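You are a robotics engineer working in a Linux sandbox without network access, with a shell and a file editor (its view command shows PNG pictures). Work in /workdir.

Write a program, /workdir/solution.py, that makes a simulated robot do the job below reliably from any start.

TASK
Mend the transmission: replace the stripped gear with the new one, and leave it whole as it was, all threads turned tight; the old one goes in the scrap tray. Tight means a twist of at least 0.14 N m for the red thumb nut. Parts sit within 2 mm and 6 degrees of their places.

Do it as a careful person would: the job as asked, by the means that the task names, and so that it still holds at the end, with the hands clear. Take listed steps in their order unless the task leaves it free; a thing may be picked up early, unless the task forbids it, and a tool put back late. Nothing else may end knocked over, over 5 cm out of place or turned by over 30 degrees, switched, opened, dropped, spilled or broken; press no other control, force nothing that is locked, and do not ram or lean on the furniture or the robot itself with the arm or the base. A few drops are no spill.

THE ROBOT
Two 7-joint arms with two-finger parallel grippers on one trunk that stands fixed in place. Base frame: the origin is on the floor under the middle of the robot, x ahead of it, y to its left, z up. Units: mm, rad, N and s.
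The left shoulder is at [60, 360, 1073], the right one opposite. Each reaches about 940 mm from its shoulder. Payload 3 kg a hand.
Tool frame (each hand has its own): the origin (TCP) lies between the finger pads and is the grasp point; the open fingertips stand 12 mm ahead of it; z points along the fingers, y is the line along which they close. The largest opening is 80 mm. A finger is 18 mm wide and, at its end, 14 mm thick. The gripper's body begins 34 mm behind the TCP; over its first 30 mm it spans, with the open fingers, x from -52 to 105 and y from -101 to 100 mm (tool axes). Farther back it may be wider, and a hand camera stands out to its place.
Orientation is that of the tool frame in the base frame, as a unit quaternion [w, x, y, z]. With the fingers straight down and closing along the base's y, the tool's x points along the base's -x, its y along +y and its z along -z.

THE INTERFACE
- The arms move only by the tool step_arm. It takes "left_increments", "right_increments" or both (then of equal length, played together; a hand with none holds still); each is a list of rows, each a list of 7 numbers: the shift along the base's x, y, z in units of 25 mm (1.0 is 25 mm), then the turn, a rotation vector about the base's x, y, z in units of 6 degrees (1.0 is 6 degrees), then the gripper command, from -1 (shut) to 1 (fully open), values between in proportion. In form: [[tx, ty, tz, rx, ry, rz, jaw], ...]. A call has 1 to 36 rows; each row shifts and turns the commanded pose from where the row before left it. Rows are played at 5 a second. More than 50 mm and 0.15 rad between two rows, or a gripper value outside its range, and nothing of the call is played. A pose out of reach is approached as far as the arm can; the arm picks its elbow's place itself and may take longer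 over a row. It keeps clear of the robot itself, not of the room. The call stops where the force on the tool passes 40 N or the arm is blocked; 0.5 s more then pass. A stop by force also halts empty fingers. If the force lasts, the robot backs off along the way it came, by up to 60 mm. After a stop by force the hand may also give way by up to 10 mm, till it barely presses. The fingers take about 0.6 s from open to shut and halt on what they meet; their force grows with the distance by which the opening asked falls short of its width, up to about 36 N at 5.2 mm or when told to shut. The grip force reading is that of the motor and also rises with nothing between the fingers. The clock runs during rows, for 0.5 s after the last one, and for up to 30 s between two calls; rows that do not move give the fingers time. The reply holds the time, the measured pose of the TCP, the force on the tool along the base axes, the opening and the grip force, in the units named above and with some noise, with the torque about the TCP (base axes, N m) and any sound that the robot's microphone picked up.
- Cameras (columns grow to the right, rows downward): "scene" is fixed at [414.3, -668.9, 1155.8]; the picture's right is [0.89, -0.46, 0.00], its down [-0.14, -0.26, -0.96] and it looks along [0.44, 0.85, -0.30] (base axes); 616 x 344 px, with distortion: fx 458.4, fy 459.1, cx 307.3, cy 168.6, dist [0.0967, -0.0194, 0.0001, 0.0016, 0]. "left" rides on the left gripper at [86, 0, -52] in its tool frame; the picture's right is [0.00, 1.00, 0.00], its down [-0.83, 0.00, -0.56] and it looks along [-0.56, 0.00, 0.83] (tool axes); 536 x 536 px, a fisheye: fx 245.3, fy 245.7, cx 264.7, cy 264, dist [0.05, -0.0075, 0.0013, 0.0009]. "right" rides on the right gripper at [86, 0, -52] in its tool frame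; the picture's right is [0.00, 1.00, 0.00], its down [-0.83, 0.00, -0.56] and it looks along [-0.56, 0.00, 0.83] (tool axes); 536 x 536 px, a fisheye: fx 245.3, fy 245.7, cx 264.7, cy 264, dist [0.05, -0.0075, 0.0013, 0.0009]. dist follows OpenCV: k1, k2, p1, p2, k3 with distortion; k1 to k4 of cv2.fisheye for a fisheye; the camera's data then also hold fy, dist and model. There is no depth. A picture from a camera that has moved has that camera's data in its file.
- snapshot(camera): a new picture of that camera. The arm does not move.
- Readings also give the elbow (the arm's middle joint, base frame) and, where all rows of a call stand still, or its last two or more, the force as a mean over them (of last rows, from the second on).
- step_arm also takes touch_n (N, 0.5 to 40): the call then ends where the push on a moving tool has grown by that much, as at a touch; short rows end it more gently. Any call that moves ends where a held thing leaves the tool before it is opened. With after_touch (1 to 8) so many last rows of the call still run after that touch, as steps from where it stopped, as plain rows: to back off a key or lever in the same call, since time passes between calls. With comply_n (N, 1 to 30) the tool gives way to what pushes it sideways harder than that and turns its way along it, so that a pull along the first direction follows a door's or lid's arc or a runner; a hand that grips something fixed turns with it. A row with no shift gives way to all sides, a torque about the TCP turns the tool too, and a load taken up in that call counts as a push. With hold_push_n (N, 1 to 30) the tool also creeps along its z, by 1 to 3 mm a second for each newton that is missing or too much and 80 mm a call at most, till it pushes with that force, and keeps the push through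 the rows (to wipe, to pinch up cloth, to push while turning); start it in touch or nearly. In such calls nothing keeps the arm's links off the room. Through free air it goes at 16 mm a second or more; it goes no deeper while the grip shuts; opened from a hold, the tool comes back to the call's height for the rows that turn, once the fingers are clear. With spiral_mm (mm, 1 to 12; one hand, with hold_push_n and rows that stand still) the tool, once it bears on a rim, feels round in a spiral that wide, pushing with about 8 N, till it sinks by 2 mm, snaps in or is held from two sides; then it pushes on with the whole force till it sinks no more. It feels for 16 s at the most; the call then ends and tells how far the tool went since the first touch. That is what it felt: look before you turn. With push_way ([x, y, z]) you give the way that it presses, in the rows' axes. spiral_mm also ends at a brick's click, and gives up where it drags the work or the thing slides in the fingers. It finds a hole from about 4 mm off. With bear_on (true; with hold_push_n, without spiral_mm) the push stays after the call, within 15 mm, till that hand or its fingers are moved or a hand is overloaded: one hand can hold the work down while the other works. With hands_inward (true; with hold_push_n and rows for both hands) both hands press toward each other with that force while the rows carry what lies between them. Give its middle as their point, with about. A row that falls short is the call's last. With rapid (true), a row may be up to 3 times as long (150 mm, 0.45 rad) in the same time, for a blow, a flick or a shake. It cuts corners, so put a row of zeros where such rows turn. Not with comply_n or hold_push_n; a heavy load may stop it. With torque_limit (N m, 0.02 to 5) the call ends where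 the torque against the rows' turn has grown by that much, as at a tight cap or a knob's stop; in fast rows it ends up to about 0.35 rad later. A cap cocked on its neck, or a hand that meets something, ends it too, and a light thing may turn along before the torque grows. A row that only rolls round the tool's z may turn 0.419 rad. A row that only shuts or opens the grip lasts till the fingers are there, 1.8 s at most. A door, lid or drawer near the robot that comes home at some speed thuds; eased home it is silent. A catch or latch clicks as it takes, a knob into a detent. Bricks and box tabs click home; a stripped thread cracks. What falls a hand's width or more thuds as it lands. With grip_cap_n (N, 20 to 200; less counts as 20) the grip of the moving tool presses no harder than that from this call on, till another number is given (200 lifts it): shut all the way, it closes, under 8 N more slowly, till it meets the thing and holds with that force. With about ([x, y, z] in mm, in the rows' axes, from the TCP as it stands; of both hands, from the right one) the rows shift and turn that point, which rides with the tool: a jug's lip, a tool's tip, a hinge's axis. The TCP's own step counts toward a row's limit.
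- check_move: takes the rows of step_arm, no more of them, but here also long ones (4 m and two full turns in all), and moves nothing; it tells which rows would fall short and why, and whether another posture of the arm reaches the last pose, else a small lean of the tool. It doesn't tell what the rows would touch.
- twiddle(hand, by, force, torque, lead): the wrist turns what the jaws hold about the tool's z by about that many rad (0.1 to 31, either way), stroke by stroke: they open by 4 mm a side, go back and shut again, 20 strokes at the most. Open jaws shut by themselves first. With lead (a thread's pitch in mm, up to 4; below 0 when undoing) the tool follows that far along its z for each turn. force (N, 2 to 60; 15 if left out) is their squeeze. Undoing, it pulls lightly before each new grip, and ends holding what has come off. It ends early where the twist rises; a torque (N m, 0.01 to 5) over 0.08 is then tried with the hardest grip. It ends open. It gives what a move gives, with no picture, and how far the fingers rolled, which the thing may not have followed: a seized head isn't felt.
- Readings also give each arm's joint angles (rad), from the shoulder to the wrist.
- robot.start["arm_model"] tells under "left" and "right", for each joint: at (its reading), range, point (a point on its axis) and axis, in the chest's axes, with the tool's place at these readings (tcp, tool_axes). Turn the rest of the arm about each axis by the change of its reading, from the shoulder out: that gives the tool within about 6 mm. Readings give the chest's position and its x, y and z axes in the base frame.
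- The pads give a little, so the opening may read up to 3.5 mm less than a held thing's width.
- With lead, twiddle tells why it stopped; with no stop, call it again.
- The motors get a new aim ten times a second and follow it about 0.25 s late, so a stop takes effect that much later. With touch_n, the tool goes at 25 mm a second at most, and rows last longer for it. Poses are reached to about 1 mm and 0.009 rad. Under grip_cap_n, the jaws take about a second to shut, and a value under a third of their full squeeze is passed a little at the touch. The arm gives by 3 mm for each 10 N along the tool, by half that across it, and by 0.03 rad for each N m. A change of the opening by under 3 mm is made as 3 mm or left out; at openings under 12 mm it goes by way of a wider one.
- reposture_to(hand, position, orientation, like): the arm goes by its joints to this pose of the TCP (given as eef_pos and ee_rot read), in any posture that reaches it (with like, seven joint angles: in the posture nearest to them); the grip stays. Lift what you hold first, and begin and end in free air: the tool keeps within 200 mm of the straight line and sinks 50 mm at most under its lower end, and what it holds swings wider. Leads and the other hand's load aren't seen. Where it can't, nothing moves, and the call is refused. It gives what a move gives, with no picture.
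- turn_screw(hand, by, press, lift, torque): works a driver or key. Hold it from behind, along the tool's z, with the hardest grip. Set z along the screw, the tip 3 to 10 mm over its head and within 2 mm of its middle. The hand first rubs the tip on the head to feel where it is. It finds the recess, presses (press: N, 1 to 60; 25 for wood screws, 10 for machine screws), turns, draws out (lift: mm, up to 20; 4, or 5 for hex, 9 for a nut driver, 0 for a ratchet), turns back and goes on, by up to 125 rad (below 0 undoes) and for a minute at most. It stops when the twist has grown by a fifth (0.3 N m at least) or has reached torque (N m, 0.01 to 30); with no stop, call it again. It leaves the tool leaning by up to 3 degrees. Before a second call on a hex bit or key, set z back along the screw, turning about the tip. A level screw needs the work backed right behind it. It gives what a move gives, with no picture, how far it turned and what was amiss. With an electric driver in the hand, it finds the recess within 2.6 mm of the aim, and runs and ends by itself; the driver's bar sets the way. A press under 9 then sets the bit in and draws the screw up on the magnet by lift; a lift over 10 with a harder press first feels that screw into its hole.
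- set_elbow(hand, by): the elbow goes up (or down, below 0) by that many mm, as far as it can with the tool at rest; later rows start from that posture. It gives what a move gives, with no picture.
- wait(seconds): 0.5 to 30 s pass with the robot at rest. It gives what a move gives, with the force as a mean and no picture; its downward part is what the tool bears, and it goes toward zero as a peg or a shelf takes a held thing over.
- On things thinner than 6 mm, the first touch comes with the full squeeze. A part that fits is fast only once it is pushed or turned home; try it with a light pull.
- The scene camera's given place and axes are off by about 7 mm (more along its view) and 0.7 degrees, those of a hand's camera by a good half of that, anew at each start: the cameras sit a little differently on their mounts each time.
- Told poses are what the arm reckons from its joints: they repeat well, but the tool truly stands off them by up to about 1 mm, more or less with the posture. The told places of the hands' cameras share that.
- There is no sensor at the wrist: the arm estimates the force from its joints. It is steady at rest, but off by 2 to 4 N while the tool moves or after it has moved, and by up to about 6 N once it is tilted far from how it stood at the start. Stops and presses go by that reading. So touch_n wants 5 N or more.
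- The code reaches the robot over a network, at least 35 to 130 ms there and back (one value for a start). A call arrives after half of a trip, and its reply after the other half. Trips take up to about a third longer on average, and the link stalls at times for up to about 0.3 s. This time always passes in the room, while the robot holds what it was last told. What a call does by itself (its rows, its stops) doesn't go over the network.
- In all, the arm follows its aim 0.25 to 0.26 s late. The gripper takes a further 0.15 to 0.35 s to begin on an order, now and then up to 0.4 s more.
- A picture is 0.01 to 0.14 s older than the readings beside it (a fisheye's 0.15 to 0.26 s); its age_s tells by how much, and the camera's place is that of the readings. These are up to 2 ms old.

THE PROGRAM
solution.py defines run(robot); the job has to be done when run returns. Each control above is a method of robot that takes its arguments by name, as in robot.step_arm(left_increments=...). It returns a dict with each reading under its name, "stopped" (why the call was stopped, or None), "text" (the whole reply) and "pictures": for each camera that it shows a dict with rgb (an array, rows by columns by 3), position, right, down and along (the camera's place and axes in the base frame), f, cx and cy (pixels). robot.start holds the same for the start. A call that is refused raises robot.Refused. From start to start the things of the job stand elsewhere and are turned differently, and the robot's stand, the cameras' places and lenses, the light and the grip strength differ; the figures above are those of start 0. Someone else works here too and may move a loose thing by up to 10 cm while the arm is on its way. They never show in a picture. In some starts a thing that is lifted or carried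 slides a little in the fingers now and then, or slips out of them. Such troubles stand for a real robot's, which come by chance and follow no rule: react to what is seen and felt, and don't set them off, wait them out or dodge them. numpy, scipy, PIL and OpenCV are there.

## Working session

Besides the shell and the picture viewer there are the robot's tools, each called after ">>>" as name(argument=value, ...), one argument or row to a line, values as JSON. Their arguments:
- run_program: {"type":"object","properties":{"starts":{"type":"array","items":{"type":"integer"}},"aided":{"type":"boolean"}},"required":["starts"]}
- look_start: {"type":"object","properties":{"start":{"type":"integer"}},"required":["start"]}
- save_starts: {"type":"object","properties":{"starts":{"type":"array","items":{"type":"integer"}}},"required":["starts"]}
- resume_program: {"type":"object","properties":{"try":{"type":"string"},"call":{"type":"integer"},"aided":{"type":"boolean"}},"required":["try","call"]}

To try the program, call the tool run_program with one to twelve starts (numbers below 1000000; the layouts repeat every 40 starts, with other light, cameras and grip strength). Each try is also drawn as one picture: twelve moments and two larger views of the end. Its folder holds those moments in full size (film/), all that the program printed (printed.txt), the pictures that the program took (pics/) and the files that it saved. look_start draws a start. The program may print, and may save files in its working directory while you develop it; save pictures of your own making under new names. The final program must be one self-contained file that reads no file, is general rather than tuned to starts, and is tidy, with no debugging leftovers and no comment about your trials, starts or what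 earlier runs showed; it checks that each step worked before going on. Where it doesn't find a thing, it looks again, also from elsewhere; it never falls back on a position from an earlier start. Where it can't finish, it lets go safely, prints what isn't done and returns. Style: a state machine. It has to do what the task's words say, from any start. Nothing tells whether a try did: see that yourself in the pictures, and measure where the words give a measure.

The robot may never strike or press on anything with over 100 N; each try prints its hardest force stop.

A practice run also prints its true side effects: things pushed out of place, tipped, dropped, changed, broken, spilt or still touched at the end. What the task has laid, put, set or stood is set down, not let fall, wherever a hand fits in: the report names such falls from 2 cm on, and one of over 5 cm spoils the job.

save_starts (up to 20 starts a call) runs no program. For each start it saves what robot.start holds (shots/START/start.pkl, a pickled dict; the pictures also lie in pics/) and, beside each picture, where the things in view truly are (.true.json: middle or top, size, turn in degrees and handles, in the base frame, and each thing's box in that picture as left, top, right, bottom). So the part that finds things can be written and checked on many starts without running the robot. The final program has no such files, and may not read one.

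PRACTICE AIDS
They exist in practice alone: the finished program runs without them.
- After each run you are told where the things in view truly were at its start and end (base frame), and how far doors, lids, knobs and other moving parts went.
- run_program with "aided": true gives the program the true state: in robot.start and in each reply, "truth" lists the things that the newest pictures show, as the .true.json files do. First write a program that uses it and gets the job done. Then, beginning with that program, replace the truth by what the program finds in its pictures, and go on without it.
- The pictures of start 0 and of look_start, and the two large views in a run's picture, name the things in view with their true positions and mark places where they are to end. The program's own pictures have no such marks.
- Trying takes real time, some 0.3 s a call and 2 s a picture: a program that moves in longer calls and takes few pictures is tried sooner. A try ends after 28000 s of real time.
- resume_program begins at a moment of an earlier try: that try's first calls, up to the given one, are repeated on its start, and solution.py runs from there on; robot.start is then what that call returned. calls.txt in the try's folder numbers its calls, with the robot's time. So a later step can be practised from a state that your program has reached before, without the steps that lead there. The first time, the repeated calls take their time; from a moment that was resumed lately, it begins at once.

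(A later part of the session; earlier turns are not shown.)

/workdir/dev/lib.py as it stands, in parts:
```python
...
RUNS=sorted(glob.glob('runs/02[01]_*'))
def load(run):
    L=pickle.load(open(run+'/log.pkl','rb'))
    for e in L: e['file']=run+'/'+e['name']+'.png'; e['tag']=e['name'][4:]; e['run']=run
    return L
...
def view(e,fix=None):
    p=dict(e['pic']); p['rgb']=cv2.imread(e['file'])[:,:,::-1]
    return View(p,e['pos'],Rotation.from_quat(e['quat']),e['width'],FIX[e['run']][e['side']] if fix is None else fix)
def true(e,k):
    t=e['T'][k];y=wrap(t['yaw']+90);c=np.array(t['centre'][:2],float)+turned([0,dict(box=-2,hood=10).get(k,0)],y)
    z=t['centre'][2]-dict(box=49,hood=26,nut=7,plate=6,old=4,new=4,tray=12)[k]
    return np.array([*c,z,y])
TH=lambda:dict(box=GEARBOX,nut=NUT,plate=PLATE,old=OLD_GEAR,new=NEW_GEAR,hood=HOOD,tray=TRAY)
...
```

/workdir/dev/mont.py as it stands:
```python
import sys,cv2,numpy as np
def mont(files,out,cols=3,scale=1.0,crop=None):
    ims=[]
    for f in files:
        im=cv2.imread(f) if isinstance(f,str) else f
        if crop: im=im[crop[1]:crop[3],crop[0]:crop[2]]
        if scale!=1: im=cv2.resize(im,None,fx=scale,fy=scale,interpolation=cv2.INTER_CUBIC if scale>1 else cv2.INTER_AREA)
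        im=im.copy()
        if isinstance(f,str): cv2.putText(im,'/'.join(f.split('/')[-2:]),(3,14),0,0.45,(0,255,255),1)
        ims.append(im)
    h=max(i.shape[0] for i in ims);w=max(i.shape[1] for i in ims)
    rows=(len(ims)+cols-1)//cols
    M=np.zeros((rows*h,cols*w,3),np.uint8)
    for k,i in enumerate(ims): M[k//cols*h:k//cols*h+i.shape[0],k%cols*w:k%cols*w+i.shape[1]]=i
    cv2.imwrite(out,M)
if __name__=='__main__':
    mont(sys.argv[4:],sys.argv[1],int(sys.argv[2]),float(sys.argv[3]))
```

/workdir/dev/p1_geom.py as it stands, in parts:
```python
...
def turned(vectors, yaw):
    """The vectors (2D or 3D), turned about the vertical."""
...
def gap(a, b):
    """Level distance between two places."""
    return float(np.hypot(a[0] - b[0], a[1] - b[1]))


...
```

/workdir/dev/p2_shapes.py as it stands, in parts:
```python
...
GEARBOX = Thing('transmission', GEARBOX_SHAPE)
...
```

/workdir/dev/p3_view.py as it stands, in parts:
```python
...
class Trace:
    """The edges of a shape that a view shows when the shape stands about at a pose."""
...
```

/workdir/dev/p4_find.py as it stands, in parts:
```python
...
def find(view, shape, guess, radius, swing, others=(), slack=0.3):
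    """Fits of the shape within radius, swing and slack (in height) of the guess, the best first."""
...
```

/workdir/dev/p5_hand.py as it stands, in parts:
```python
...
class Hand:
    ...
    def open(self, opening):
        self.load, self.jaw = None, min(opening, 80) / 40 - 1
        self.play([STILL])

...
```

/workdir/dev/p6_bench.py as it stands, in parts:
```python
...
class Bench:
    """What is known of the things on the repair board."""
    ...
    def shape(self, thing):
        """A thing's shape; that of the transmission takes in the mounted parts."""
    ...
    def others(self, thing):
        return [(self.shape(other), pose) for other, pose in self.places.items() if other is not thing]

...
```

```bash
cd /workdir; cat dev/p7_job.py
```

```text
# ------------------------------------------------------------------------ job

YAWS = np.arange(-210, 211, 15)
TILTS = (0, 12, -12, 20, -20, 32, -32)
THREAD_START = 92     # the nut's height over the board where its thread begins
THREAD_PITCH = 1.0
HOOD_ON_CATCH = 55.4  # the hood's height over the board before it is pressed home
TIGHT = 0.2           # N m; the task asks for 0.14, and the reading is rough
RETRIES = 4


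class State(Enum):
    SURVEY = 'finding the things'
    HOOD_OFF = 'taking off the hood'
    NUT_OFF = 'taking off the thumb nut'
    PLATE_OFF = 'taking off the pressure plate'
    GEAR_OUT = 'putting the stripped gear in the scrap tray'
    GEAR_IN = 'fitting the new gear'
    PLATE_ON = 'fitting the pressure plate'
    NUT_ON = 'screwing on the thumb nut'
    TIGHTEN = 'tightening the thumb nut'
    HOOD_ON = 'fitting the hood'
    INSPECT = 'the last check'
    DONE = 'done'


class Job:
    """The states of the repair, each of which gives the next, and the skills that they use."""

    def __init__(self, robot):
        self.link = Link(robot)
        self.hands = [Hand(self.link, side) for side in ('right', 'left')]
        self.bench = None
        self.hand = None

    # Choosing a hand and its stance

    def nearest(self, point):
        return min(self.hands, key=lambda hand: gap(hand.shoulder, point) - hand.inward)

    def serves(self, hand, goal):
        return hand is self.nearest(goal) or hand.reaches(stance_at(goal))

    def safe_z(self):
        """The height at which the hand at work, and what it holds, pass over everything."""
        return self.bench.level + 120 + max(12, self.hand.load_rise if self.hand.load else 0)

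    def best_stance(self, hand, point, part, liking=0.0, yaws=YAWS, tilts=(0,)):
        """The cost and stance of the best way to have the open fingers round a part at a point."""
        points = self.bench.obstacles(but=part)
        distances = np.hypot(*(points - point[:3])[:, :2].T)
        points = points[(distances > 21) & (distances < 190)]
        best = np.inf, None
        for tilt, yaw in product(tilts, yaws):
            stance = raised(stance_at(point, yaw, tilt), min(abs(tilt) / 7, 3))
            cost = 4 * abs(tilt) + 0.1 * abs(yaw - liking)
            if cost < best[0] and hand.reaches(stance):
                room = clearance(stance, part.width + 14, points, self.bench.level)
                cost += 3 * max(0, 14 - room)
                if room > 3 and cost < best[0]:
                    best = cost, stance
        return best

    def choose_grip(self, part, goal):
        pose, options = self.bench.pose(part), []
        for hand in self.hands:
            cost, stance = self.best_stance(hand, pose[:3] + part.rise * UP, part,
                                            liking=pose[3] if part is HOOD else 0, tilts=TILTS)
            cost += 45 * (not self.serves(hand, goal)) + 0.02 * gap(hand.shoulder, pose) + (hand is not self.hand)
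            options.append((cost, hand, stance))
        _, hand, stance = min(options, key=lambda option: option[0])
        if stance is None:
            raise Setback(f'no hand gets at the {part.name}')
        return hand, stance

    def choose_spot(self, spots, tilts):
        """The best stance in which to set the held part down on one of the spots."""
        hand, best = self.hand, (np.inf, None)
        liking = -hand.load_turn if hand.load is HOOD else 0
        for spot in spots:
            if gap(spot, spots[0]) > best[0]:
                break
            cost, stance = self.best_stance(hand, spot + hand.load_rise * UP, hand.load, liking, tilts=tilts)
            if cost + gap(spot, spots[0]) < best[0]:
                best = cost + gap(spot, spots[0]), stance
        if best[1] is None:
            raise Setback(f'there is no room to set the {hand.load.name} down')
        return best[1]

    # Looking

    def employ(self, hand):
        """Makes a hand the one at work, with the other out of its way."""
        for other in self.hands:
            if other is not hand and gap(other.position, other.rest) > 20:
                other.travel(other.rest, other.rest[2] - 100)
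        self.hand = hand

    def circle_board(self):
        """Pictures of the board from all round, by the hand at work."""
        hand, board, views = self.hand, self.bench.board, []
        low, high = hand.yaw_range(hand.toward(board))
        rounds = np.linspace(low + 15, high - 15, 4)[::hand.inward]
        shifts = [(0, 0, 250), (-40, -70, 165), (0, 0, 165), (-40, 70, 165), (0, 0, 165), (-30, 0, 165)]
        for shift, yaw in zip(shifts, [0, *rounds, 0]):
            hand.travel(stance_at(hand.toward(board[:3] + shift), yaw), board[2] + 160)
            views.append(hand.look())
        return views

    def calibrate(self, views):
        self.hand.correction, board, agreement = calibrate(views, self.bench.board)
        if agreement < 0.4:
            raise Setback(f"the {self.hand.side} camera does not make out the board's edges")
        self.hand.calibrated = True
        return board

    def use(self, hand):
        self.employ(hand)
        if not hand.calibrated:
            self.calibrate(self.circle_board())

    def locate(self, thing):
        """Finds a thing from where the hand stands, or else from elsewhere. Tells if it stayed put."""
        hand, bench, before = self.hand, self.bench, self.bench.pose(thing)
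        view = hand.look()
        bench.review(view)
        if bench.update(view, thing):
            return np.linalg.norm((bench.pose(thing) - before)[:3]) < 5
        lookouts = [(before[:2], 200, 0), (before[:2], 200, 90), (bench.board[:2], 250, 180),
                    (bench.board[:2] + (-50, 150), 220, 0), (bench.board[:2] + (-50, -150), 220, 0)]
        for place, height, turn in lookouts:
            point = hand.toward([*place, bench.level + height])
            low, high = hand.yaw_range(point)
            hand.travel(stance_at(point, np.clip(turn * hand.inward, low, high)), self.safe_z())
            if bench.update(hand.look(), thing, radius=330):
                return False
        raise Setback(f'the {thing.name} is nowhere to be seen')

    def see_load(self, view):
        """The pose of the held part."""
        hand = self.hand
        pose, agreement = find(view, hand.load.shape, hand.load_pose, 4, 36, slack=0.3)[0]
        if agreement < 0.45:
            raise Setback(f'the {hand.load.name} sits badly in the fingers')
        hand.load_turn = pose[3] - hand.stance[3]
        return pose

    # Handling

    def reach_for(self, part, goal):
        """Brings the open fingers of the best hand round a part."""
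        for _ in range(5):
            hand, stance = self.choose_grip(part, goal)
            self.use(hand)
            hand.open(part.width + 20)
            hand.travel(stance, self.safe_z())
            if not self.locate(part):
                continue
            again, checked = self.choose_grip(part, goal)
            if again is not hand or abs(checked - stance).max() > 20:
                continue
            hand.move(raised(checked, 20), 10, touch_n=12)
            if self.locate(part):
                break
        else:
            raise Setback(f'the {part.name} does not stay where it is seen')
        checked[:2] = self.bench.pose(part)[:2]
        hand.settle(raised(checked, 20))
        if hand.feel_down(checked, 8, pace=4) and hand.position[2] > checked[2] + 2.5:
            raise Setback(f'the fingers do not get round the {part.name}')
        hand.settle(checked)

    def take_hold(self, part):
        """Shuts the fingers on a part and lifts it clear."""
        hand, bench, pose = self.hand, self.bench, self.bench.pose(part)
        hand.shut(part.squeeze)
        if abs(hand.opening - part.width) > 2.5:
            raise Setback(f'the fingers have missed the {part.name}')
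        hand.load, hand.load_rise, hand.load_turn = part, hand.position[2] - pose[2], pose[3] - hand.stance[3]
        bench.mounted.pop(part, None)
        bench.places.pop(part, None)
        hand.move(raised(hand.stance, 34), 5)
        hand.rise(self.safe_z())

    def set_down(self, stance):
        """Lowers the held part till it rests, lets go and sees where it lies."""
        hand, part = self.hand, self.hand.load
        hand.move(raised(stance, 28), 12, touch_n=12)
        touched = hand.feel_down(raised(stance, -8), 5, pace=3)
        if not touched or hand.position[2] > stance[2] + 6:
            raise Setback(f'the {part.name} does not come to rest where it should')
        pose = hand.load_pose
        pose[2] = self.bench.support(part, pose)
        hand.open(part.width + 9)
        self.bench.places[part] = pose
        hand.move(raised(hand.stance, 40), 8)
        self.locate(part)
        hand.rise(self.safe_z())

    def lay_aside(self, goal):
        """Sets the held part down on the board, where the hand that serves the goal gets at it."""
        hand, bench, part = self.hand, self.bench, self.hand.load
        shaft, taker = bench.places[GEARBOX], self.nearest(goal)
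        wish = shaft[:2] + np.multiply(part.lane, (1, self.nearest(shaft).inward))
        radius = np.hypot(*part.shape.skin[:, :2].T).max() + 8
        for _ in range(3):
            spots = [spot for spot in bench.free_spots(wish, radius) if taker.reaches(stance_at(spot + (25, 0, 0)))]
            stance = self.choose_spot(spots, [round(hand.stance[4])])
            if abs(hand.stance - stance)[[0, 1, 3]].max() < 5:
                return self.set_down(stance)
            hand.travel(stance, self.safe_z())
            bench.review(hand.look())
        raise Setback(f'no place stays free for the {part.name}')

    def fetch(self, part, thing):
        """Gets a part into an upright hand that serves the thing, by way of the board if need be."""
        for _ in range(3):
            goal = self.bench.pose(thing)[:3] + (SHAFT_TOP if thing is GEARBOX else 0) * UP
            self.reach_for(part, goal)
            self.take_hold(part)
            if abs(self.hand.stance[4]) < 3 and self.serves(self.hand, goal):
                return
            self.lay_aside(goal)
        raise Setback(f'the {part.name} cannot be brought to the {thing.name}')

    def take_off(self, part):
        shaft = self.bench.places[GEARBOX]
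        self.reach_for(part, shaft)
        if part is NUT and NUT in self.bench.mounted:
            self.unscrew()
        self.take_hold(part)
        self.lay_aside(shaft)

    def unscrew(self):
        """Turns the nut off its thread."""
        for _ in range(6):
            stopped = self.hand.twiddle(by=-31, force=25, lead=-THREAD_PITCH)
            if stopped and 'come off' in stopped:
                return
        raise Setback('the thumb nut does not come off')

    def line_up(self, skew):
        """Brings the held part over the shaft and turns it to fit, but for the skew."""
        hand, bench, part = self.hand, self.bench, self.hand.load
        height = SHAFT_TOP + (7 if part is HOOD else 3)
        pose = hand.load_pose
        for attempt in range(6):
            shaft, here = bench.places[GEARBOX], hand.stance
            period = part.shape.period or 15
            fitting = here[3] + wrap(shaft[3] + skew - pose[3], period) if part.shape.period else 0
            seat = np.r_[shaft[:2], bench.level + part.seat + hand.load_rise]
            stance = self.best_stance(hand, seat, part, here[3] if attempt else 0,
                                      fitting + period * np.arange(-14, 15))[1]
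            if stance is None:
                raise Setback(f'the hand cannot hold the {part.name} over the shaft')
            stance[:2] -= turned((pose - here[:4])[:2], stance[3] - here[3])
            stance = raised(stance, height - part.seat)
            if attempt > 1 and (abs(stance - here) < (0.6, 0.6, 1, 1.5, 1)).all():
                return stance
            if attempt == 0 or abs(stance - here).max() > 6:
                hand.travel(stance, self.safe_z())
            if attempt:
                hand.move(stance, 8, touch_n=12)
                hand.settle(stance)
            self.locate(GEARBOX)
            pose = self.see_load(hand.view)
        raise Setback(f'the {part.name} does not line up with the shaft')

    def slide_on(self, stance, rest):
        """Lowers the held part along its guide, and tells whether it got down to where it rests."""
        hand, part = self.hand, self.hand.load
        base = self.bench.level + hand.load_rise
        entry = at_level(stance, base + part.entry + 3)
        if not hand.feel_down(entry, 10, pace=5):
            hand.settle(entry)
        hand.feel_down(at_level(stance, base + rest - 3), 7, pace=1.5)
        if hand.position[2] - base > rest + 1.5:
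            on_rim = hand.position[2] - base > part.entry - 2
            hand.press(10, [STILL] * (2 if on_rim else 12), **({'spiral_mm': 2.5} if on_rim else {}))
            depth = hand.position[2] - base
            hand.ease(8)
            return depth < rest + 1.5
        return True

    def mount(self, part, rest):
        """Fetches a part and puts it on the transmission, still holding it."""
        self.fetch(part, GEARBOX)
        for skew in (0, 0, 4, -4):
            stance = self.line_up(skew)
            if self.slide_on(stance, rest):
                return
            self.hand.move(at_level(self.hand.stance, stance[2]), 5)
        raise Setback(f'the {part.name} does not go on')

    def leave_mounted(self, part):
        """Lets go of a part on the transmission and sees that it sits on its seat."""
        hand, bench = self.hand, self.bench
        hand.open(part.width + 14)
        bench.mounted[part] = part.seat
        hand.move(at_level(hand.stance, self.safe_z()), 8)
        self.locate(GEARBOX)
        height = bench.height_on_shaft(hand.view, part)
        if height is not None and height > part.seat + 3:
            bench.mounted[part] = height
            raise Setback(f'the {part.name} stands {height - part.seat:.0f} mm proud of its seat')

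    # The states

    def find_board(self):
        sightings = [sight_board(hand.picture(self.link.robot.start)) for hand in self.hands]
        for hand, shift in product(self.hands, (0, 1, -1)):
            for board, whole in sightings:
                if whole:
                    return board
            glimpses = [board for board, _ in sightings if board is not None]
            place = glimpses[-1][:2] if glimpses else hand.rest[:2] + (200, 0)
            self.employ(hand)
            hand.travel(hand.toward([*(place + (0, 150 * shift)), hand.rest[2] - 30]), hand.rest[2] - 30)
            sightings = [sight_board(hand.look())]
        raise Setback('the repair board is nowhere to be seen')

    def find_things(self, views):
        bench = self.bench
        bench.places.clear()
        for thing in (GEARBOX, TRAY, NEW_GEAR):
            if not any(bench.search(view, thing, bench.board, 300, swing)
                       for swing, view in product((20, 180), views)):
                raise Setback(f'the {thing.name} is nowhere to be seen')

    def touch_board(self):
        """The board's height, felt with the fingertips."""
        hand, bench = self.hand, self.bench
        hand.open(40)
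        spots = bench.free_spots(bench.board[:2] - (115, 0), 60)
        for spot in spots:
            stance = stance_at(spot + 12 * UP)
            if hand.reaches(stance) and clearance(raised(stance, -15), 40, bench.obstacles(), -np.inf) > 12:
                hand.travel(stance, self.safe_z() + 20)
                hand.move(raised(stance, 30), 12, touch_n=12)
                touched = hand.feel_down(raised(stance, -25), 5)
                level = hand.position[2] - 12.3
                hand.rise(self.safe_z())
                if touched:
                    return level
                break
        raise Setback('the board cannot be felt')

    def survey(self):
        self.bench = bench = Bench(self.find_board())
        self.employ(self.nearest(bench.board))
        views = self.circle_board()
        bench.board = self.calibrate(views)
        self.find_things(views)
        sunk = self.touch_board() - bench.level
        bench.board[2] += sunk
        bench.board = self.calibrate(views)
        for pose in bench.places.values():
            pose[2] += sunk
        return State.HOOD_OFF

    def hood_off(self):
        self.take_off(HOOD)
        return State.NUT_OFF

    def nut_off(self):
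        self.take_off(NUT)
        return State.PLATE_OFF

    def plate_off(self):
        self.take_off(PLATE)
        return State.GEAR_OUT

    def gear_out(self):
        bench = self.bench
        self.fetch(OLD_GEAR, TRAY)
        hand = self.hand
        for _ in range(4):
            tray = bench.places[TRAY]
            spots = [placed([(x, y, TRAY_FLOOR)], tray)[0] for x, y in product((0, -8, 8, -16, 16), repeat=2)]
            stance = self.choose_spot(sorted(spots, key=lambda spot: gap(spot, tray)), TILTS[:5])
            hand.travel(stance, self.safe_z())
            if self.locate(TRAY):
                break
        else:
            raise Setback('the scrap tray does not stay where it is seen')
        stance[:2] += (bench.places[TRAY] - tray)[:2]
        self.set_down(stance)
        if not bench.in_tray(bench.pose(OLD_GEAR)):
            raise Setback('the stripped gear is not in the tray')
        return State.INSPECT if HOOD in bench.mounted else State.GEAR_IN

    def gear_in(self):
        self.mount(NEW_GEAR, NEW_GEAR.seat)
        self.leave_mounted(NEW_GEAR)
        return State.PLATE_ON

    def plate_on(self):
        self.mount(PLATE, PLATE.seat)
        self.leave_mounted(PLATE)
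        return State.NUT_ON

    def nut_on(self):
        if NUT in self.bench.mounted:
            self.reach_for(NUT, self.bench.places[GEARBOX])
        else:
            self.mount(NUT, THREAD_START)
            self.bench.mounted[NUT] = THREAD_START
        for _ in range(5):
            if self.hand.twiddle(by=31, force=20, lead=THREAD_PITCH, torque=0.1):
                break
        self.leave_mounted(NUT)
        return State.TIGHTEN

    def tighten(self):
        """Turns the nut in short strokes, pressing down so that the transmission stays put."""
        self.reach_for(NUT, self.bench.places[GEARBOX])
        hand = self.hand
        grip = hand.stance
        for _ in range(12):
            hand.shut()
            hand.press(10, [(0, 0, 0, 0, 0, -4)] * 3)
            loaded = hand.read('torque')[2]
            hand.open(NUT.width + 8)
            twist = abs(loaded - hand.read('torque')[2])
            hand.ease(11)
            if twist >= TIGHT:
                self.leave_mounted(NUT)
                return State.HOOD_ON
            hand.settle(grip)
        raise Setback('the thumb nut does not get tight')

    def hood_on(self):
        self.mount(HOOD, HOOD_ON_CATCH)
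        hand = self.hand
        before, self.link.sounds = hand.position[2], ''
        hand.press(26, [STILL] * 8)
        home = 'snap' in self.link.sounds or hand.position[2] < before - 1
        hand.ease(20)
        if not home:
            raise Setback('the hood does not snap home')
        self.leave_mounted(HOOD)
        return State.INSPECT

    def inspect(self):
        hand, bench = self.hand, self.bench
        hand.travel(hand.toward(bench.places[TRAY][:3] + (-40, 0, 170)), self.safe_z())
        self.locate(TRAY)
        self.locate(OLD_GEAR)
        return State.DONE if bench.in_tray(bench.pose(OLD_GEAR)) else State.GEAR_OUT

    # After a setback

    def recover(self):
        """Leaves the hand at work empty and clear of the things."""
        hand, bench = self.hand, self.bench
        if not hand or not bench:
            return
        if hand.load:
            try:
                hand.rise(self.safe_z())
                self.lay_aside(bench.places[GEARBOX])
            except Setback:
                self.let_go()
        hand.open(max(hand.opening + 6, 30))
        hand.rise(self.safe_z())

    def let_go(self):
        """Lowers whatever is still held till it rests, and opens."""
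        hand, part = self.hand, self.hand.load
        if part:
            self.bench.places[part] = np.r_[hand.load_pose[:2], self.bench.level, hand.load_pose[3]]
            hand.load = None
            if hand.opening > part.width - 4:
                hand.feel_down(at_level(hand.stance, self.bench.level), 6, pace=4)


def run(robot):
    job = Job(robot)
    state, setbacks = State.SURVEY, 0
    while state is not State.DONE and setbacks <= RETRIES:
        try:
            if setbacks:
                job.recover()
            state, setbacks = getattr(job, state.name.lower())(), 0
        except Setback as setback:
            print(f'While {state.value}: {setback}.')
            setbacks += 1
    try:
        job.recover()
        job.employ(None)
    except Setback as setback:
        print(f'While drawing back: {setback}.')
    if state is State.DONE:
        print('The transmission is mended, and the stripped gear is in the scrap tray.')
    else:
        left = list(State)[list(State).index(state):-1]
        print('Not done:', '; '.join(step.value for step in left) + '.')
```

```bash
cd /workdir; cat dev/hook.py dev/lib.py dev/t17.py; ls runs | tail -50
```

```text
# ======================================================== development logging
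import pickle as _pk, time as _tm, traceback as _tb
_NAME = {'clear gear hood': 'hood', 'red thumb nut': 'nut', 'pressure plate': 'plate', 'stripped gear': 'old', 'new gear': 'new', 'scrap tray': 'tray', 'transmission': 'box'}
_KEY = {HOOD: 'hood', NUT: 'nut', PLATE: 'plate', OLD_GEAR: 'old', NEW_GEAR: 'new', TRAY: 'tray', GEARBOX: 'box', PEG: 'peg'}
_D = dict(T={}, log=[], n=0, depth=0, stack=[], job=None)
_F = open('log.txt', 'w', buffering=1)
np.set_printoptions(suppress=True, precision=1, linewidth=200)
def _say(*a):
    j = _D['job']
    print('%3d %5.0f' % (_D['n'], j.link.reply['time'] if j else 0), ' ' * _D['depth'], *a, file=_F)
def _true(k):
    t = _D['T'].get(k)
    if not t: return np.zeros(4)
    y = wrap(t['yaw'] + 90); c = np.array(t['centre'][:2], float) + turned([0, dict(box=-2, hood=10).get(k, 0)], y)
    return np.array([*c, t['centre'][2] - dict(box=49, hood=26, nut=7, plate=6, old=4, new=4, tray=12)[k], y])
def _short(a):
    if isinstance(a, Thing): return _KEY[a]
    if isinstance(a, Hand): return a.side
    if isinstance(a, (View, list)): return '.'
    if isinstance(a, tuple): return '(' + ' '.join(_short(x) for x in a) + ')'
    if isinstance(a, float): return '%.2f' % a
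    return str(a)
def _trace(cls, name, after=None, quiet=False):
    f = getattr(cls, name)
    def g(self, *a, **k):
        if cls is Job: _D['job'] = self
        if not quiet: _say('>', name, *map(_short, a))
        _D['depth'] += 1; _D['stack'].append(name)
        try:
            r = f(self, *a, **k)
            if after: after(self, r, *a, **k)
            return r
        except Setback as e:
            if not getattr(e, 'told', 0): e.told = 1; _say('!! SETBACK', e, '| hand', _D['job'].hand and _D['job'].hand.stance, '|', str(_D['job'].link.reply.get('stopped'))[:150])
            raise
        finally:
            _D['depth'] -= 1; _D['stack'].pop()
    setattr(cls, name, g)
_call = Link.call
def _logged(self, control, **k):
    r = _call(self, control, **k); _D['n'] += 1
    for t in r.get('truth') or []:
        if t['name'] in _NAME:
            key = _NAME[t['name']]; old = _D['T'].get(key); j = _D['job']
            if old and not any(h.load and _KEY[h.load] == key for h in j.hands) and (np.linalg.norm(np.subtract(t['centre'], old['centre'])[:2]) > 2.9 or key == 'box' and abs(t['yaw'] - old['yaw']) > 1):
                _say('** TRUTH MOVED', key, np.subtract(t['centre'], old['centre']), 'yaw', old['yaw'], t['yaw'], 'tilt', t['tilt'])
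            _D['T'][key] = t
    if r.get('heard'): _say('** HEARD', r['heard'])
    if control == 'twiddle' or 'hold_push_n' in k:
        h = _D['job'].hand
        _say('  ', control, {a: b for a, b in k.items() if 'incr' not in a}, h.stance, 'F', h.read('ft_force'), 'Tz', h.read('torque')[2], r.get('fingers rolled'), str(r['stopped'])[:110], 'nut', _true('nut') - _true('box'))
    if control == 'snapshot':
        h = _D['job'].hand; pic = dict(r['pictures'][h.side]); pic.pop('rgb')
        _D['log'].append(dict(name='%03d_%s' % (len(_D['log']), '.'.join(_D['stack'])), side=h.side, pic=pic, pos=h.position, quat=h.attitude.as_quat(), width=h.opening, yaw=h.stance[3], T=dict(_D['T']), seen=[t['name'] for t in r.get('truth') or []], call=_D['n'], fix=h.correction, load=h.load and _KEY[h.load], rise=h.load_rise, turn=h.load_turn, board=_D['job'].bench and _D['job'].bench.board.copy()))
        cv2.imwrite('v%03d.png' % (len(_D['log']) - 1), r['pictures'][h.side]['rgb'][:, :, ::-1])
    return r
Link.call = _logged
def _err(k, p):
    d = p - _true(k); d[3] = wrap(d[3], dict(nut=1e-9, plate=1e-9, old=60, new=60).get(k, 360)); return d
for _n in 'survey hood_off nut_off plate_off gear_out gear_in plate_on nut_on tighten hood_on inspect recover let_go circle_board take_hold lay_aside set_down line_up leave_mounted'.split(): _trace(Job, _n)
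_trace(Job, 'reach_for', lambda s, r, part, goal: _say('at', s.hand.side, s.hand.stance, 'part-tcp', (_true(_KEY[part]) - s.hand.stance[:4])[:3]))
_trace(Job, 'calibrate', lambda s, r, v: _say('cal', s.hand.side, s.hand.correction, r), True)
_trace(Job, 'touch_board', lambda s, r: _say('level', r), True)
_trace(Job, 'locate', lambda s, r, t: _say('located', _KEY[t], r, s.bench.pose(t), 'err', _err(_KEY[t], s.bench.pose(t)), 'pic', len(_D['log']) - 1), True)
_trace(Job, 'see_load', lambda s, r, v: _say('load', r - s.hand.stance[:4], 'rel err', _err(_KEY[s.hand.load], r) - _err('box', s.bench.places[GEARBOX])), True)
_trace(Job, 'slide_on', lambda s, r, st, rest: _say('slid', r, 'over rest %.1f' % (s.hand.load_pose[2] - s.bench.level - rest), 'shift', (s.hand.stance - st)[:2], 'F', s.hand.read('ft_force')))
_trace(Bench, 'height_on_shaft', lambda s, r, v, p: _say('height', _KEY[p], _short(r)), True)
_trace(Bench, 'search', lambda s, r, v, t, g, rad, sw: (rad > 20 or not r) and _say('search', _KEY[t], rad, r, s.places.get(t)), True)
_run = run
def run(robot):
    t0 = _tm.process_time()
    try: _run(robot)
    finally:
        _pk.dump(_D['log'], open('log.pkl', 'wb')); _say('END cpu %.0f' % (_tm.process_time() - t0), {k: _true(k) - _true('box') for k in _D['T']}, _true('box'))
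import sys,pickle,glob
for f in('p1_geom','p2_shapes','p3_view','p4_find','p5_hand','p6_bench','p7_job'): exec(open('/workdir/dev/%s.py'%f).read(),globals())
sys.path.insert(0,'/workdir/dev')
from mont import mont
np.set_printoptions(suppress=True,linewidth=200,precision=2)
RUNS=sorted(glob.glob('runs/02[01]_*'))
def load(run):
    L=pickle.load(open(run+'/log.pkl','rb'))
    for e in L: e['file']=run+'/'+e['name']+'.png'; e['tag']=e['name'][4:]; e['run']=run
    return L
FIX=pickle.load(open('dev/fix0.pkl','rb'))
def view(e,fix=None):
    p=dict(e['pic']); p['rgb']=cv2.imread(e['file'])[:,:,::-1]
    return View(p,e['pos'],Rotation.from_quat(e['quat']),e['width'],FIX[e['run']][e['side']] if fix is None else fix)
def true(e,k):
    t=e['T'][k];y=wrap(t['yaw']+90);c=np.array(t['centre'][:2],float)+turned([0,dict(box=-2,hood=10).get(k,0)],y)
    z=t['centre'][2]-dict(box=49,hood=26,nut=7,plate=6,old=4,new=4,tray=12)[k]
    return np.array([*c,z,y])
TH=lambda:dict(box=GEARBOX,nut=NUT,plate=PLATE,old=OLD_GEAR,new=NEW_GEAR,hood=HOOD,tray=TRAY)
SH=lambda:{k:t.shape for k,t in TH().items()}
def scene(e,but): return [(s,true(e,k)) for k,s in SH().items() if k!=but and k in e['T'] and k!='tray']
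def show(img,g=.7): return np.clip(255*(np.clip(img,0,255)/255)**g,0,255).astype(np.uint8)[:,:,::-1].copy()
def draw(v,shape,pose,others=(),half=70,zoom=3,reach=2.5,c=None):
    t=Trace(v,shape,pose,others);t.measure(pose,reach);p=v.project(placed(t.points,pose))
    c=(p.mean(0) if c is None else np.array(c)).astype(int)
    M=np.float32([[zoom,0,zoom*(half-c[0])],[0,zoom,zoom*(half-c[1])]])
    im=cv2.warpAffine(show(v.rgb),M,(int(2*half*zoom),)*2,flags=cv2.INTER_CUBIC)
    for a,b,s in zip(p,t.found,t.strength):
        cv2.circle(im,tuple(((a-c+half)*zoom*8).astype(int)),8,(0,255,0),-1,cv2.LINE_AA,3)
        if s>.15 and np.linalg.norm(a-b)>.8: cv2.circle(im,tuple(((b-c+half)*zoom*8).astype(int)),8,(0,0,255),-1,cv2.LINE_AA,3)
    return im
NAME = dict(hood='clear gear hood', nut='red thumb nut', plate='pressure plate', old='stripped gear', new='new gear', tray='scrap tray', box='transmission')
from lib import *
import time
for run in RUNS[2:]:
    L=load(run);e=L[0];b=true(e,'box');b[2]=748;B=Bench(b+[5,0,0,0]);t0=time.time()
    j=Job.__new__(Job);j.bench=B;j.find_things([view(e) for e in L[:6]])
    print(run[9:],*[(B.places[TH()[k]]-true(L[5],k))[:3] for k in('box','tray','new')],'%.1fs'%(time.time()-t0),end=' | ')
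    for tag,k in(('left_new','new'),('left_plate','plate'),('left_nut','nut'),('left_hood','hood')):
        es=[e for e in L if e['tag']==tag and gap(true(e,k),true(e,'box'))<3]
        if not es: continue
        e=es[-1];B.mounted={p:p.seat for p in(NEW_GEAR,PLATE,NUT,HOOD)[:1+['new','plate','nut','hood'].index(k)]};B.places={GEARBOX:true(e,'box')};v=view(e)
        ok=B.update(v,GEARBOX);h=B.height_on_shaft(v,TH()[k]);print(k,'' if ok else 'NOBOX',h and round(h-TH()[k].seat,1),end=' ')
    print()
002_start1
004_start0
005_start2
006_start2
007_start2
008_start2
009_start2
010_start2
011_start2
012_start2
013_start2
014_start2
015_start2
016_start2
017_start2
018_start2
019_start2
020_start0
020_start1
021_start10
021_start11
021_start12
021_start13
021_start3
021_start31
021_start4
021_start5
021_start6
021_start7
021_start8
021_start9
```

```bash
cd /workdir; ls shots/0 shots/0/pics; python3 -c "
import json,glob
for f in sorted(glob.glob('shots/0/pics/*.true.json'))[:3]:
    d=json.load(open(f)); print(f)
    for t in (d if isinstance(d,list) else d.get('things',d)): print('  ',t)
"; ls runs/021_start10 | head -30; cat dev/mont.py
```

```text
shots/0:
pics
start.pkl

shots/0/pics:
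000_left.json
000_left.png
000_left.true.json
000_right.json
000_right.png
000_right.true.json
000_scene.json
000_scene.png
000_scene.true.json
shots/0/pics/000_left.true.json
   {'name': 'new gear', 'centre': [800.0, -130.0, 759.0], 'size': [54.0, 54.0, 8.0], 'yaw': -90.0, 'tilt': 0, 'foot_top_z': [755.0, 763.0], 'box': [64, 263, 86, 286]}
   {'name': 'pressure plate', 'centre': [785.0, 50.0, 828.0], 'size': [38.0, 38.0, 12.0], 'yaw': -90.0, 'tilt': 0, 'foot_top_z': [822.0, 834.0], 'box': [117, 282, 137, 299]}
   {'name': 'red thumb nut', 'centre': [785.0, 50.0, 841.0], 'size': [22.0, 22.0, 14.0], 'yaw': -90.0, 'tilt': 0, 'foot_top_z': [834.0, 848.0], 'box': [115, 290, 129, 304]}
   {'name': 'clear gear hood', 'centre': [785.0, 40.0, 828.0], 'size': [87.0, 67.0, 52.0], 'yaw': -90.0, 'tilt': 0, 'foot_top_z': [802.0, 855.0], 'box': [100, 267, 150, 311]}
   {'name': 'stripped gear', 'centre': [785.0, 50.0, 818.0], 'size': [54.0, 54.0, 8.0], 'yaw': -90.0, 'tilt': 0, 'foot_top_z': [814.0, 822.0], 'box': [113, 275, 143, 302]}
   {'name': 'spur scrap', 'top': [800.0, 245.0, 752.0], 'size': [104.0, 104.0], 'yaw': -90.0}
   {'name': 'scrap tray', 'centre': [800.0, 245.0, 760.0], 'size': [110.0, 110.0, 24.0], 'yaw': -90.0, 'tilt': 0, 'foot_top_z': [748.0, 772.0], 'box': [206, 248, 270, 302]}
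   {'name': 'transmission', 'centre': [785.0, 52.0, 797.0], 'size': [128.0, 76.0, 98.0], 'yaw': -90.0, 'tilt': 0, 'foot_top_z': [748.0, 846.0], 'box': [105, 248, 176, 302]}
   {'name': 'repair board', 'centre': [790.0, 50.0, 753.0], 'size': [560.0, 300.0, 27.0], 'yaw': -90.0, 'tilt': 0, 'foot_top_z': [740.0, 767.0], 'box': [23, 188, 289, 323]}
shots/0/pics/000_right.true.json
   {'name': 'new gear', 'centre': [800.0, -130.0, 759.0], 'size': [54.0, 54.0, 8.0], 'yaw': -90.0, 'tilt': 0, 'foot_top_z': [755.0, 763.0], 'box': [286, 318, 314, 339]}
   {'name': 'pressure plate', 'centre': [785.0, 50.0, 828.0], 'size': [38.0, 38.0, 12.0], 'yaw': -90.0, 'tilt': 0, 'foot_top_z': [822.0, 834.0]}
   {'name': 'red thumb nut', 'centre': [785.0, 50.0, 841.0], 'size': [22.0, 22.0, 14.0], 'yaw': -90.0, 'tilt': 0, 'foot_top_z': [834.0, 848.0]}
   {'name': 'clear gear hood', 'centre': [785.0, 40.0, 828.0], 'size': [87.0, 67.0, 52.0], 'yaw': -90.0, 'tilt': 0, 'foot_top_z': [802.0, 855.0], 'box': [366, 324, 408, 355]}
   {'name': 'stripped gear', 'centre': [785.0, 50.0, 818.0], 'size': [54.0, 54.0, 8.0], 'yaw': -90.0, 'tilt': 0, 'foot_top_z': [814.0, 822.0], 'box': [382, 331, 404, 346]}
   {'name': 'spur scrap', 'top': [800.0, 245.0, 752.0], 'size': [104.0, 104.0], 'yaw': -90.0}
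   {'name': 'scrap tray', 'centre': [800.0, 245.0, 760.0], 'size': [110.0, 110.0, 24.0], 'yaw': -90.0, 'tilt': 0, 'foot_top_z': [748.0, 772.0], 'box': [420, 300, 472, 341]}
   {'name': 'transmission', 'centre': [785.0, 52.0, 797.0], 'size': [128.0, 76.0, 98.0], 'yaw': -90.0, 'tilt': 0, 'foot_top_z': [748.0, 846.0], 'box': [351, 304, 413, 343]}
   {'name': 'repair board', 'centre': [790.0, 50.0, 753.0], 'size': [560.0, 300.0, 27.0], 'yaw': -90.0, 'tilt': 0, 'foot_top_z': [740.0, 767.0], 'box': [251, 260, 494, 362]}
shots/0/pics/000_scene.true.json
   {'name': 'new gear', 'centre': [800.0, -130.0, 759.0], 'size': [54.0, 54.0, 8.0], 'yaw': -90.0, 'tilt': 0, 'foot_top_z': [755.0, 763.0], 'box': [345, 276, 380, 300]}
   {'name': 'pressure plate', 'centre': [785.0, 50.0, 828.0], 'size': [38.0, 38.0, 12.0], 'yaw': -90.0, 'tilt': 0, 'foot_top_z': [822.0, 834.0], 'box': [293, 208, 313, 219]}
   {'name': 'red thumb nut', 'centre': [785.0, 50.0, 841.0], 'size': [22.0, 22.0, 14.0], 'yaw': -90.0, 'tilt': 0, 'foot_top_z': [834.0, 848.0], 'box': [297, 199, 309, 210]}
   {'name': 'clear gear hood', 'centre': [785.0, 40.0, 828.0], 'size': [87.0, 67.0, 52.0], 'yaw': -90.0, 'tilt': 0, 'foot_top_z': [802.0, 855.0], 'box': [285, 195, 322, 235]}
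   {'name': 'stripped gear', 'centre': [785.0, 50.0, 818.0], 'size': [54.0, 54.0, 8.0], 'yaw': -90.0, 'tilt': 0, 'foot_top_z': [814.0, 822.0], 'box': [289, 210, 318, 224]}
   {'name': 'spur scrap', 'top': [800.0, 245.0, 752.0], 'size': [104.0, 104.0], 'yaw': -90.0}
   {'name': 'scrap tray', 'centre': [800.0, 245.0, 760.0], 'size': [110.0, 110.0, 24.0], 'yaw': -90.0, 'tilt': 0, 'foot_top_z': [748.0, 772.0], 'box': [240, 194, 298, 226]}
   {'name': 'transmission', 'centre': [785.0, 52.0, 797.0], 'size': [128.0, 76.0, 98.0], 'yaw': -90.0, 'tilt': 0, 'foot_top_z': [748.0, 846.0], 'box': [273, 202, 334, 267]}
   {'name': 'repair board', 'centre': [790.0, 50.0, 753.0], 'size': [560.0, 300.0, 27.0], 'yaw': -90.0, 'tilt': 0, 'foot_top_z': [740.0, 767.0], 'box': [190, 194, 475, 347]}
000_calA.png
001_cal0.png
002_cal1.png
003_cal2.png
004_cal3.png
005_cal4.png
006_touch.png
007_over_hood.png
008_near_hood.png
009_grip_hood.png
010_lift_hood.png
011_up_hood.png
012_carried_hood.png
013_low_hood.png
014_let_hood.png
015_left_hood.png
016_hoodview.png
017_hoodview.png
018_over_nut.png
019_near_nut.png
020_undoing.png
021_undoing.png
022_off_nut.png
023_lift_nut.png
024_up_nut.png
025_carried_nut.png
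026_low_nut.png
027_let_nut.png
028_left_nut.png
029_over_plate.png
import sys,cv2,numpy as np
def mont(files,out,cols=3,scale=1.0,crop=None):
    ims=[]
    for f in files:
        im=cv2.imread(f) if isinstance(f,str) else f
        if crop: im=im[crop[1]:crop[3],crop[0]:crop[2]]
        if scale!=1: im=cv2.resize(im,None,fx=scale,fy=scale,interpolation=cv2.INTER_CUBIC if scale>1 else cv2.INTER_AREA)
        im=im.copy()
        if isinstance(f,str): cv2.putText(im,'/'.join(f.split('/')[-2:]),(3,14),0,0.45,(0,255,255),1)
        ims.append(im)
    h=max(i.shape[0] for i in ims);w=max(i.shape[1] for i in ims)
    rows=(len(ims)+cols-1)//cols
    M=np.zeros((rows*h,cols*w,3),np.uint8)
    for k,i in enumerate(ims): M[k//cols*h:k//cols*h+i.shape[0],k%cols*w:k%cols*w+i.shape[1]]=i
    cv2.imwrite(out,M)
if __name__=='__main__':
    mont(sys.argv[4:],sys.argv[1],int(sys.argv[2]),float(sys.argv[3]))
```

```bash
cd /workdir; cat dev/t12.py; echo ------; cat dev/t13.py; echo -----; cat dev/t9.py; echo ----; cat dev/t8.py; ls runs/021_start10 | tr '\n' ' '
```

```text
from lib import *
RISE=dict(hood=45,nut=13,plate=16.5,new=13)
ims=[]
for run in('runs/021_start5','runs/021_start3'):
  L=load(run)
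  for tag,k,half in(('entry_nut','nut',38),('entry_plate','plate',58),('near_plate','plate',45),('above_new','new',80)):
    e=[e for e in L if e['tag']==tag][-1];v=view(e);p=true(e,k)
    p[2]=748 if tag.startswith('near') else e['pos'][2]-RISE[k]
    a,q=find(v,SH()[k],p,4,8,[],.4)[0];print(tag,a,q-p)
    ims.append(draw(v,SH()[k],q,[],half,200/half))
mont(ims,'m.png',4)
------
from lib import *
def rel(e,k,z,slack=.3):
    v=view(e);p=true(e,k);b=true(e,'box');b[2]=748;g=p.copy();g[2]=z
    a,q=find(v,SH()[k],g,2,0,[],slack)[0]
    a2,qb=find(v,TRANSMISSION,b,2,0,[(SH()[k],q),(GEAR,b+[0,0,66,0])],.3)[0]
    d=(q-qb)-(p-b);return np.r_[d[:2],q[2]-z,qb[2]-748,a,(q-p)[0],(qb-b)[0]]
for k,rise,seat in(('nut',13,86),('plate',16.5,74)):
  R=[]
  for run in RUNS[2:]:
    L=load(run);G=lambda t:[e for e in L if e['tag']==t]
    if not G('entry_'+k): continue
    e=G('entry_'+k)[0];grip=G('grip_'+k)[-1]
    r=[rel(G('near_'+k)[0],k,748+seat),rel(G('off_nut')[0],k,748+92) if k=='nut' else rel(G('grip_plate')[0],k,748+seat),rel(e,k,e['pos'][2]-grip['pos'][2]+748),rel(G('above_'+k)[0],k,G('above_'+k)[0]['pos'][2]-grip['pos'][2]+748)]
    R.append(r);print(run[9:].ljust(8),*[x[[0,1,2,3,5,6]].round(1) for x in r])
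  R=np.array(R);print(k,'mean',R.mean(0),'std',R.std(0),'diff',(R[:,2]-R[:,1]).mean(0),(R[:,2]-R[:,1]).std(0),sep='\n')
-----
from lib import *
rng=np.random.default_rng(0)
D={}
for run in RUNS[1:]:
    for e in load(run):
        t=e['tag']
        if t.endswith('_hood') and t[:-5] in('over','near','left','up','carried','low','above','lift') and e['T']['hood']['tilt']<3:
            p=true(e,'hood');on=gap(p,true(e,'box'))<9
            if t[:-5] in('over','near','left'):
                if on: continue
                p[2]=748
            elif abs(e['width']-34)>2: continue
            else: p[2]=e['pos'][2]-45
            D.setdefault(t[:-5]+('N' if on and t[:-5]!='above' else ''),[]).append((e,view(e),p,p+[*rng.uniform(-2,2,2),0,rng.uniform(-20,20)]))
def test(name,H):
    print(name)
    for t,l in D.items():
        if t in('liftN','upN','lift'): continue
        R=[]
        for e,v,p,g in l:
            a,q=find(v,H,g,4,30,[],.3)[0];d=q-p;d[:2]=turned(d[:2],-e['yaw']);d[3]=wrap(d[3]);R.append([*d,a])
        R=np.array(R);print('  ',t.ljust(8),'med',np.median(R,0),'std',R.std(0),'maxyaw %.1f'%abs(R[:,3]).max())
test('hood',HOOD)
----
from lib import *
tag,k,half=sys.argv[1],sys.argv[2],int(sys.argv[3]);ims=[]
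for run in RUNS[2:]:
    es=[e for e in load(run) if e['tag']==tag]
    if not es: continue
    e=es[int(sys.argv[4]) if len(sys.argv)>4 else -1];v=view(e);p=true(e,k)
    c=v.project((p[:3]+SH()[k].points[:,2].max()*UP*.6)[None])[0].astype(int);z=200/half
    im=cv2.warpAffine(v.rgb,np.float32([[z,0,z*(half-c[0])],[0,z,z*(half-c[1])]]),(400,400),flags=cv2.INTER_CUBIC)
    im=show(im*235/np.percentile(im,99));cv2.putText(im,run[9:],(3,14),0,.5,(0,255,255));ims.append(im)
mont(ims[:8] if len(sys.argv)>5 else ims,'m.png',4)
000_calA.png 001_cal0.png 002_cal1.png 003_cal2.png 004_cal3.png 005_cal4.png 006_touch.png 007_over_hood.png 008_near_hood.png 009_grip_hood.png 010_lift_hood.png 011_up_hood.png 012_carried_hood.png 013_low_hood.png 014_let_hood.png 015_left_hood.png 016_hoodview.png 017_hoodview.png 018_over_nut.png 019_near_nut.png 020_undoing.png 021_undoing.png 022_off_nut.png 023_lift_nut.png 024_up_nut.png 025_carried_nut.png 026_low_nut.png 027_let_nut.png 028_left_nut.png 029_over_plate.png 030_near_plate.png 031_grip_plate.png 032_lift_plate.png 033_up_plate.png 034_carried_plate.png 035_low_plate.png 036_let_plate.png 037_left_plate.png 038_over_old.png 039_near_old.png 040_grip_old.png 041_lift_old.png 042_up_old.png 043_carried_old.png 044_low_old.png 045_let_old.png 046_left_old.png 047_calA.png 048_cal0.png 049_cal1.png 050_cal2.png 051_cal3.png 052_cal4.png 053_over_old.png 054_near_old.png 055_grip_old.png 056_lift_old.png 057_up_old.png 058_tray_old.png 059_carried_old.png 060_low_old.png 061_let_old.png 062_left_old.png 063_over_new.png 064_near_new.png 065_grip_new.png 066_lift_new.png 067_up_new.png 068_above_new.png 069_entry_new.png 070_let_new.png 071_left_new.png 072_over_plate.png 073_near_plate.png 074_grip_plate.png 075_lift_plate.png 076_up_plate.png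 077_above_plate.png 078_entry_plate.png 079_spiral_plate.png 080_let_plate.png 081_left_plate.png 082_over_nut.png 083_near_nut.png 084_grip_nut.png 085_lift_nut.png 086_up_nut.png 087_above_nut.png 088_entry_nut.png 089_doing.png 090_doing.png 091_doing.png 092_left_nut.png 093_over_hood.png 094_near_hood.png 095_grip_hood.png 096_lift_hood.png 097_up_hood.png 098_above_hood.png 099_entry_hood.png 100_let_hood.png 101_left_hood.png 102_end.png calls.txt film film.png log.pkl pics printed.txt solution.py 
```

```bash
cd /workdir; cat >> dev/lib.py <<'E'
def bench_of(e,L=None):
    b=true(e,'box');b[2]=748;B=Bench(b+[5,0,0,0]);B.places={GEARBOX:b};B.mounted={};held=[]
    for k,t in TH().items():
        if k=='box' or k not in e['T']: continue
        p=true(e,k)
        if k!='tray' and gap(p,e['pos'])<6 and abs(e['pos'][2]-p[2]-t.rise)<7 and abs(e['width']-t.width)<3: held=[(t.shape,p)]
        elif k!='tray' and gap(p,b)<5 and abs(p[2]-748-t.seat)<8: B.mounted[t]=p[2]-748
        else: B.places[t]=p
    return B,held
E
cat > dev/t18.py <<'E'
from lib import *
rng=np.random.default_rng(0);R={}
for run in RUNS[int(sys.argv[1])::2]:
    for e in load(run):
        tag=e['tag'].split('_')
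        if tag[0] not in('over','near','left','carried','above','tray') and not tag[0].startswith('cal'): continue
        B,held=bench_of(e);v=view(e);v.held=held
        for k,t in TH().items():
            if t not in B.places or gap(B.places[t],e['pos'])>(40 if len(tag)>1 else 300): continue
            p=B.places[t];sh=B.shape(t);ot=B.others(t)+held
            for off in(0,rng.uniform(10,25),rng.uniform(25,70)):
                g=p+np.r_[turned([off+1.5,0],rng.uniform(0,360)),0,0]
                q,a=find(v,sh,g,2*sh.grain,30 if isinstance(t,Part) else 0,ot,.3)[0]
                s=Trace(v,sh,q,ot).share
                R.setdefault((k if k not in('old','new') else 'gear','cal' if len(tag)==1 else 'near'),[]).append((off,gap(p,q),a,s,run[9:]+'/'+e['name']))
pickle.dump(R,open('/tmp/t18_%s.pkl'%sys.argv[1],'wb'))
E
time (python3 dev/t18.py 0 & python3 dev/t18.py 1; wait)
cat > dev/t19.py <<'E'
import pickle,numpy as np,cv2,sys
sys.path.insert(0,'dev');from mont import mont
R=pickle.load(open('/tmp/t18_0.pkl','rb'))
for k,l in pickle.load(open('/tmp/t18_1.pkl','rb')).items(): R[k]+=l
ims=[]
for k,l in sorted(R.items()):
    im=np.full((320,320,3),255,np.uint8)
    for i in range(11):
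        cv2.line(im,(10+30*i,10),(10+30*i,310),(220,220,220) if i%5 else (0,0,0));cv2.line(im,(10,10+30*i),(310,10+30*i),(220,220,220) if i%5 else (0,0,0))
    for off,d,a,s,n in l:
        cv2.circle(im,(int(10+300*s),int(310-300*a)),2,(0,160,0) if d<2.5 else (255,0,0) if off==0 else (0,0,255),-1)
    cv2.putText(im,str(k),(15,300),0,.6,(0,0,0));ims.append(im)
mont(ims,'m.png',4)
E
python3 dev/t19.py
```

```text
real	6m30.744s
user	12m18.350s
sys	0m5.682s
```

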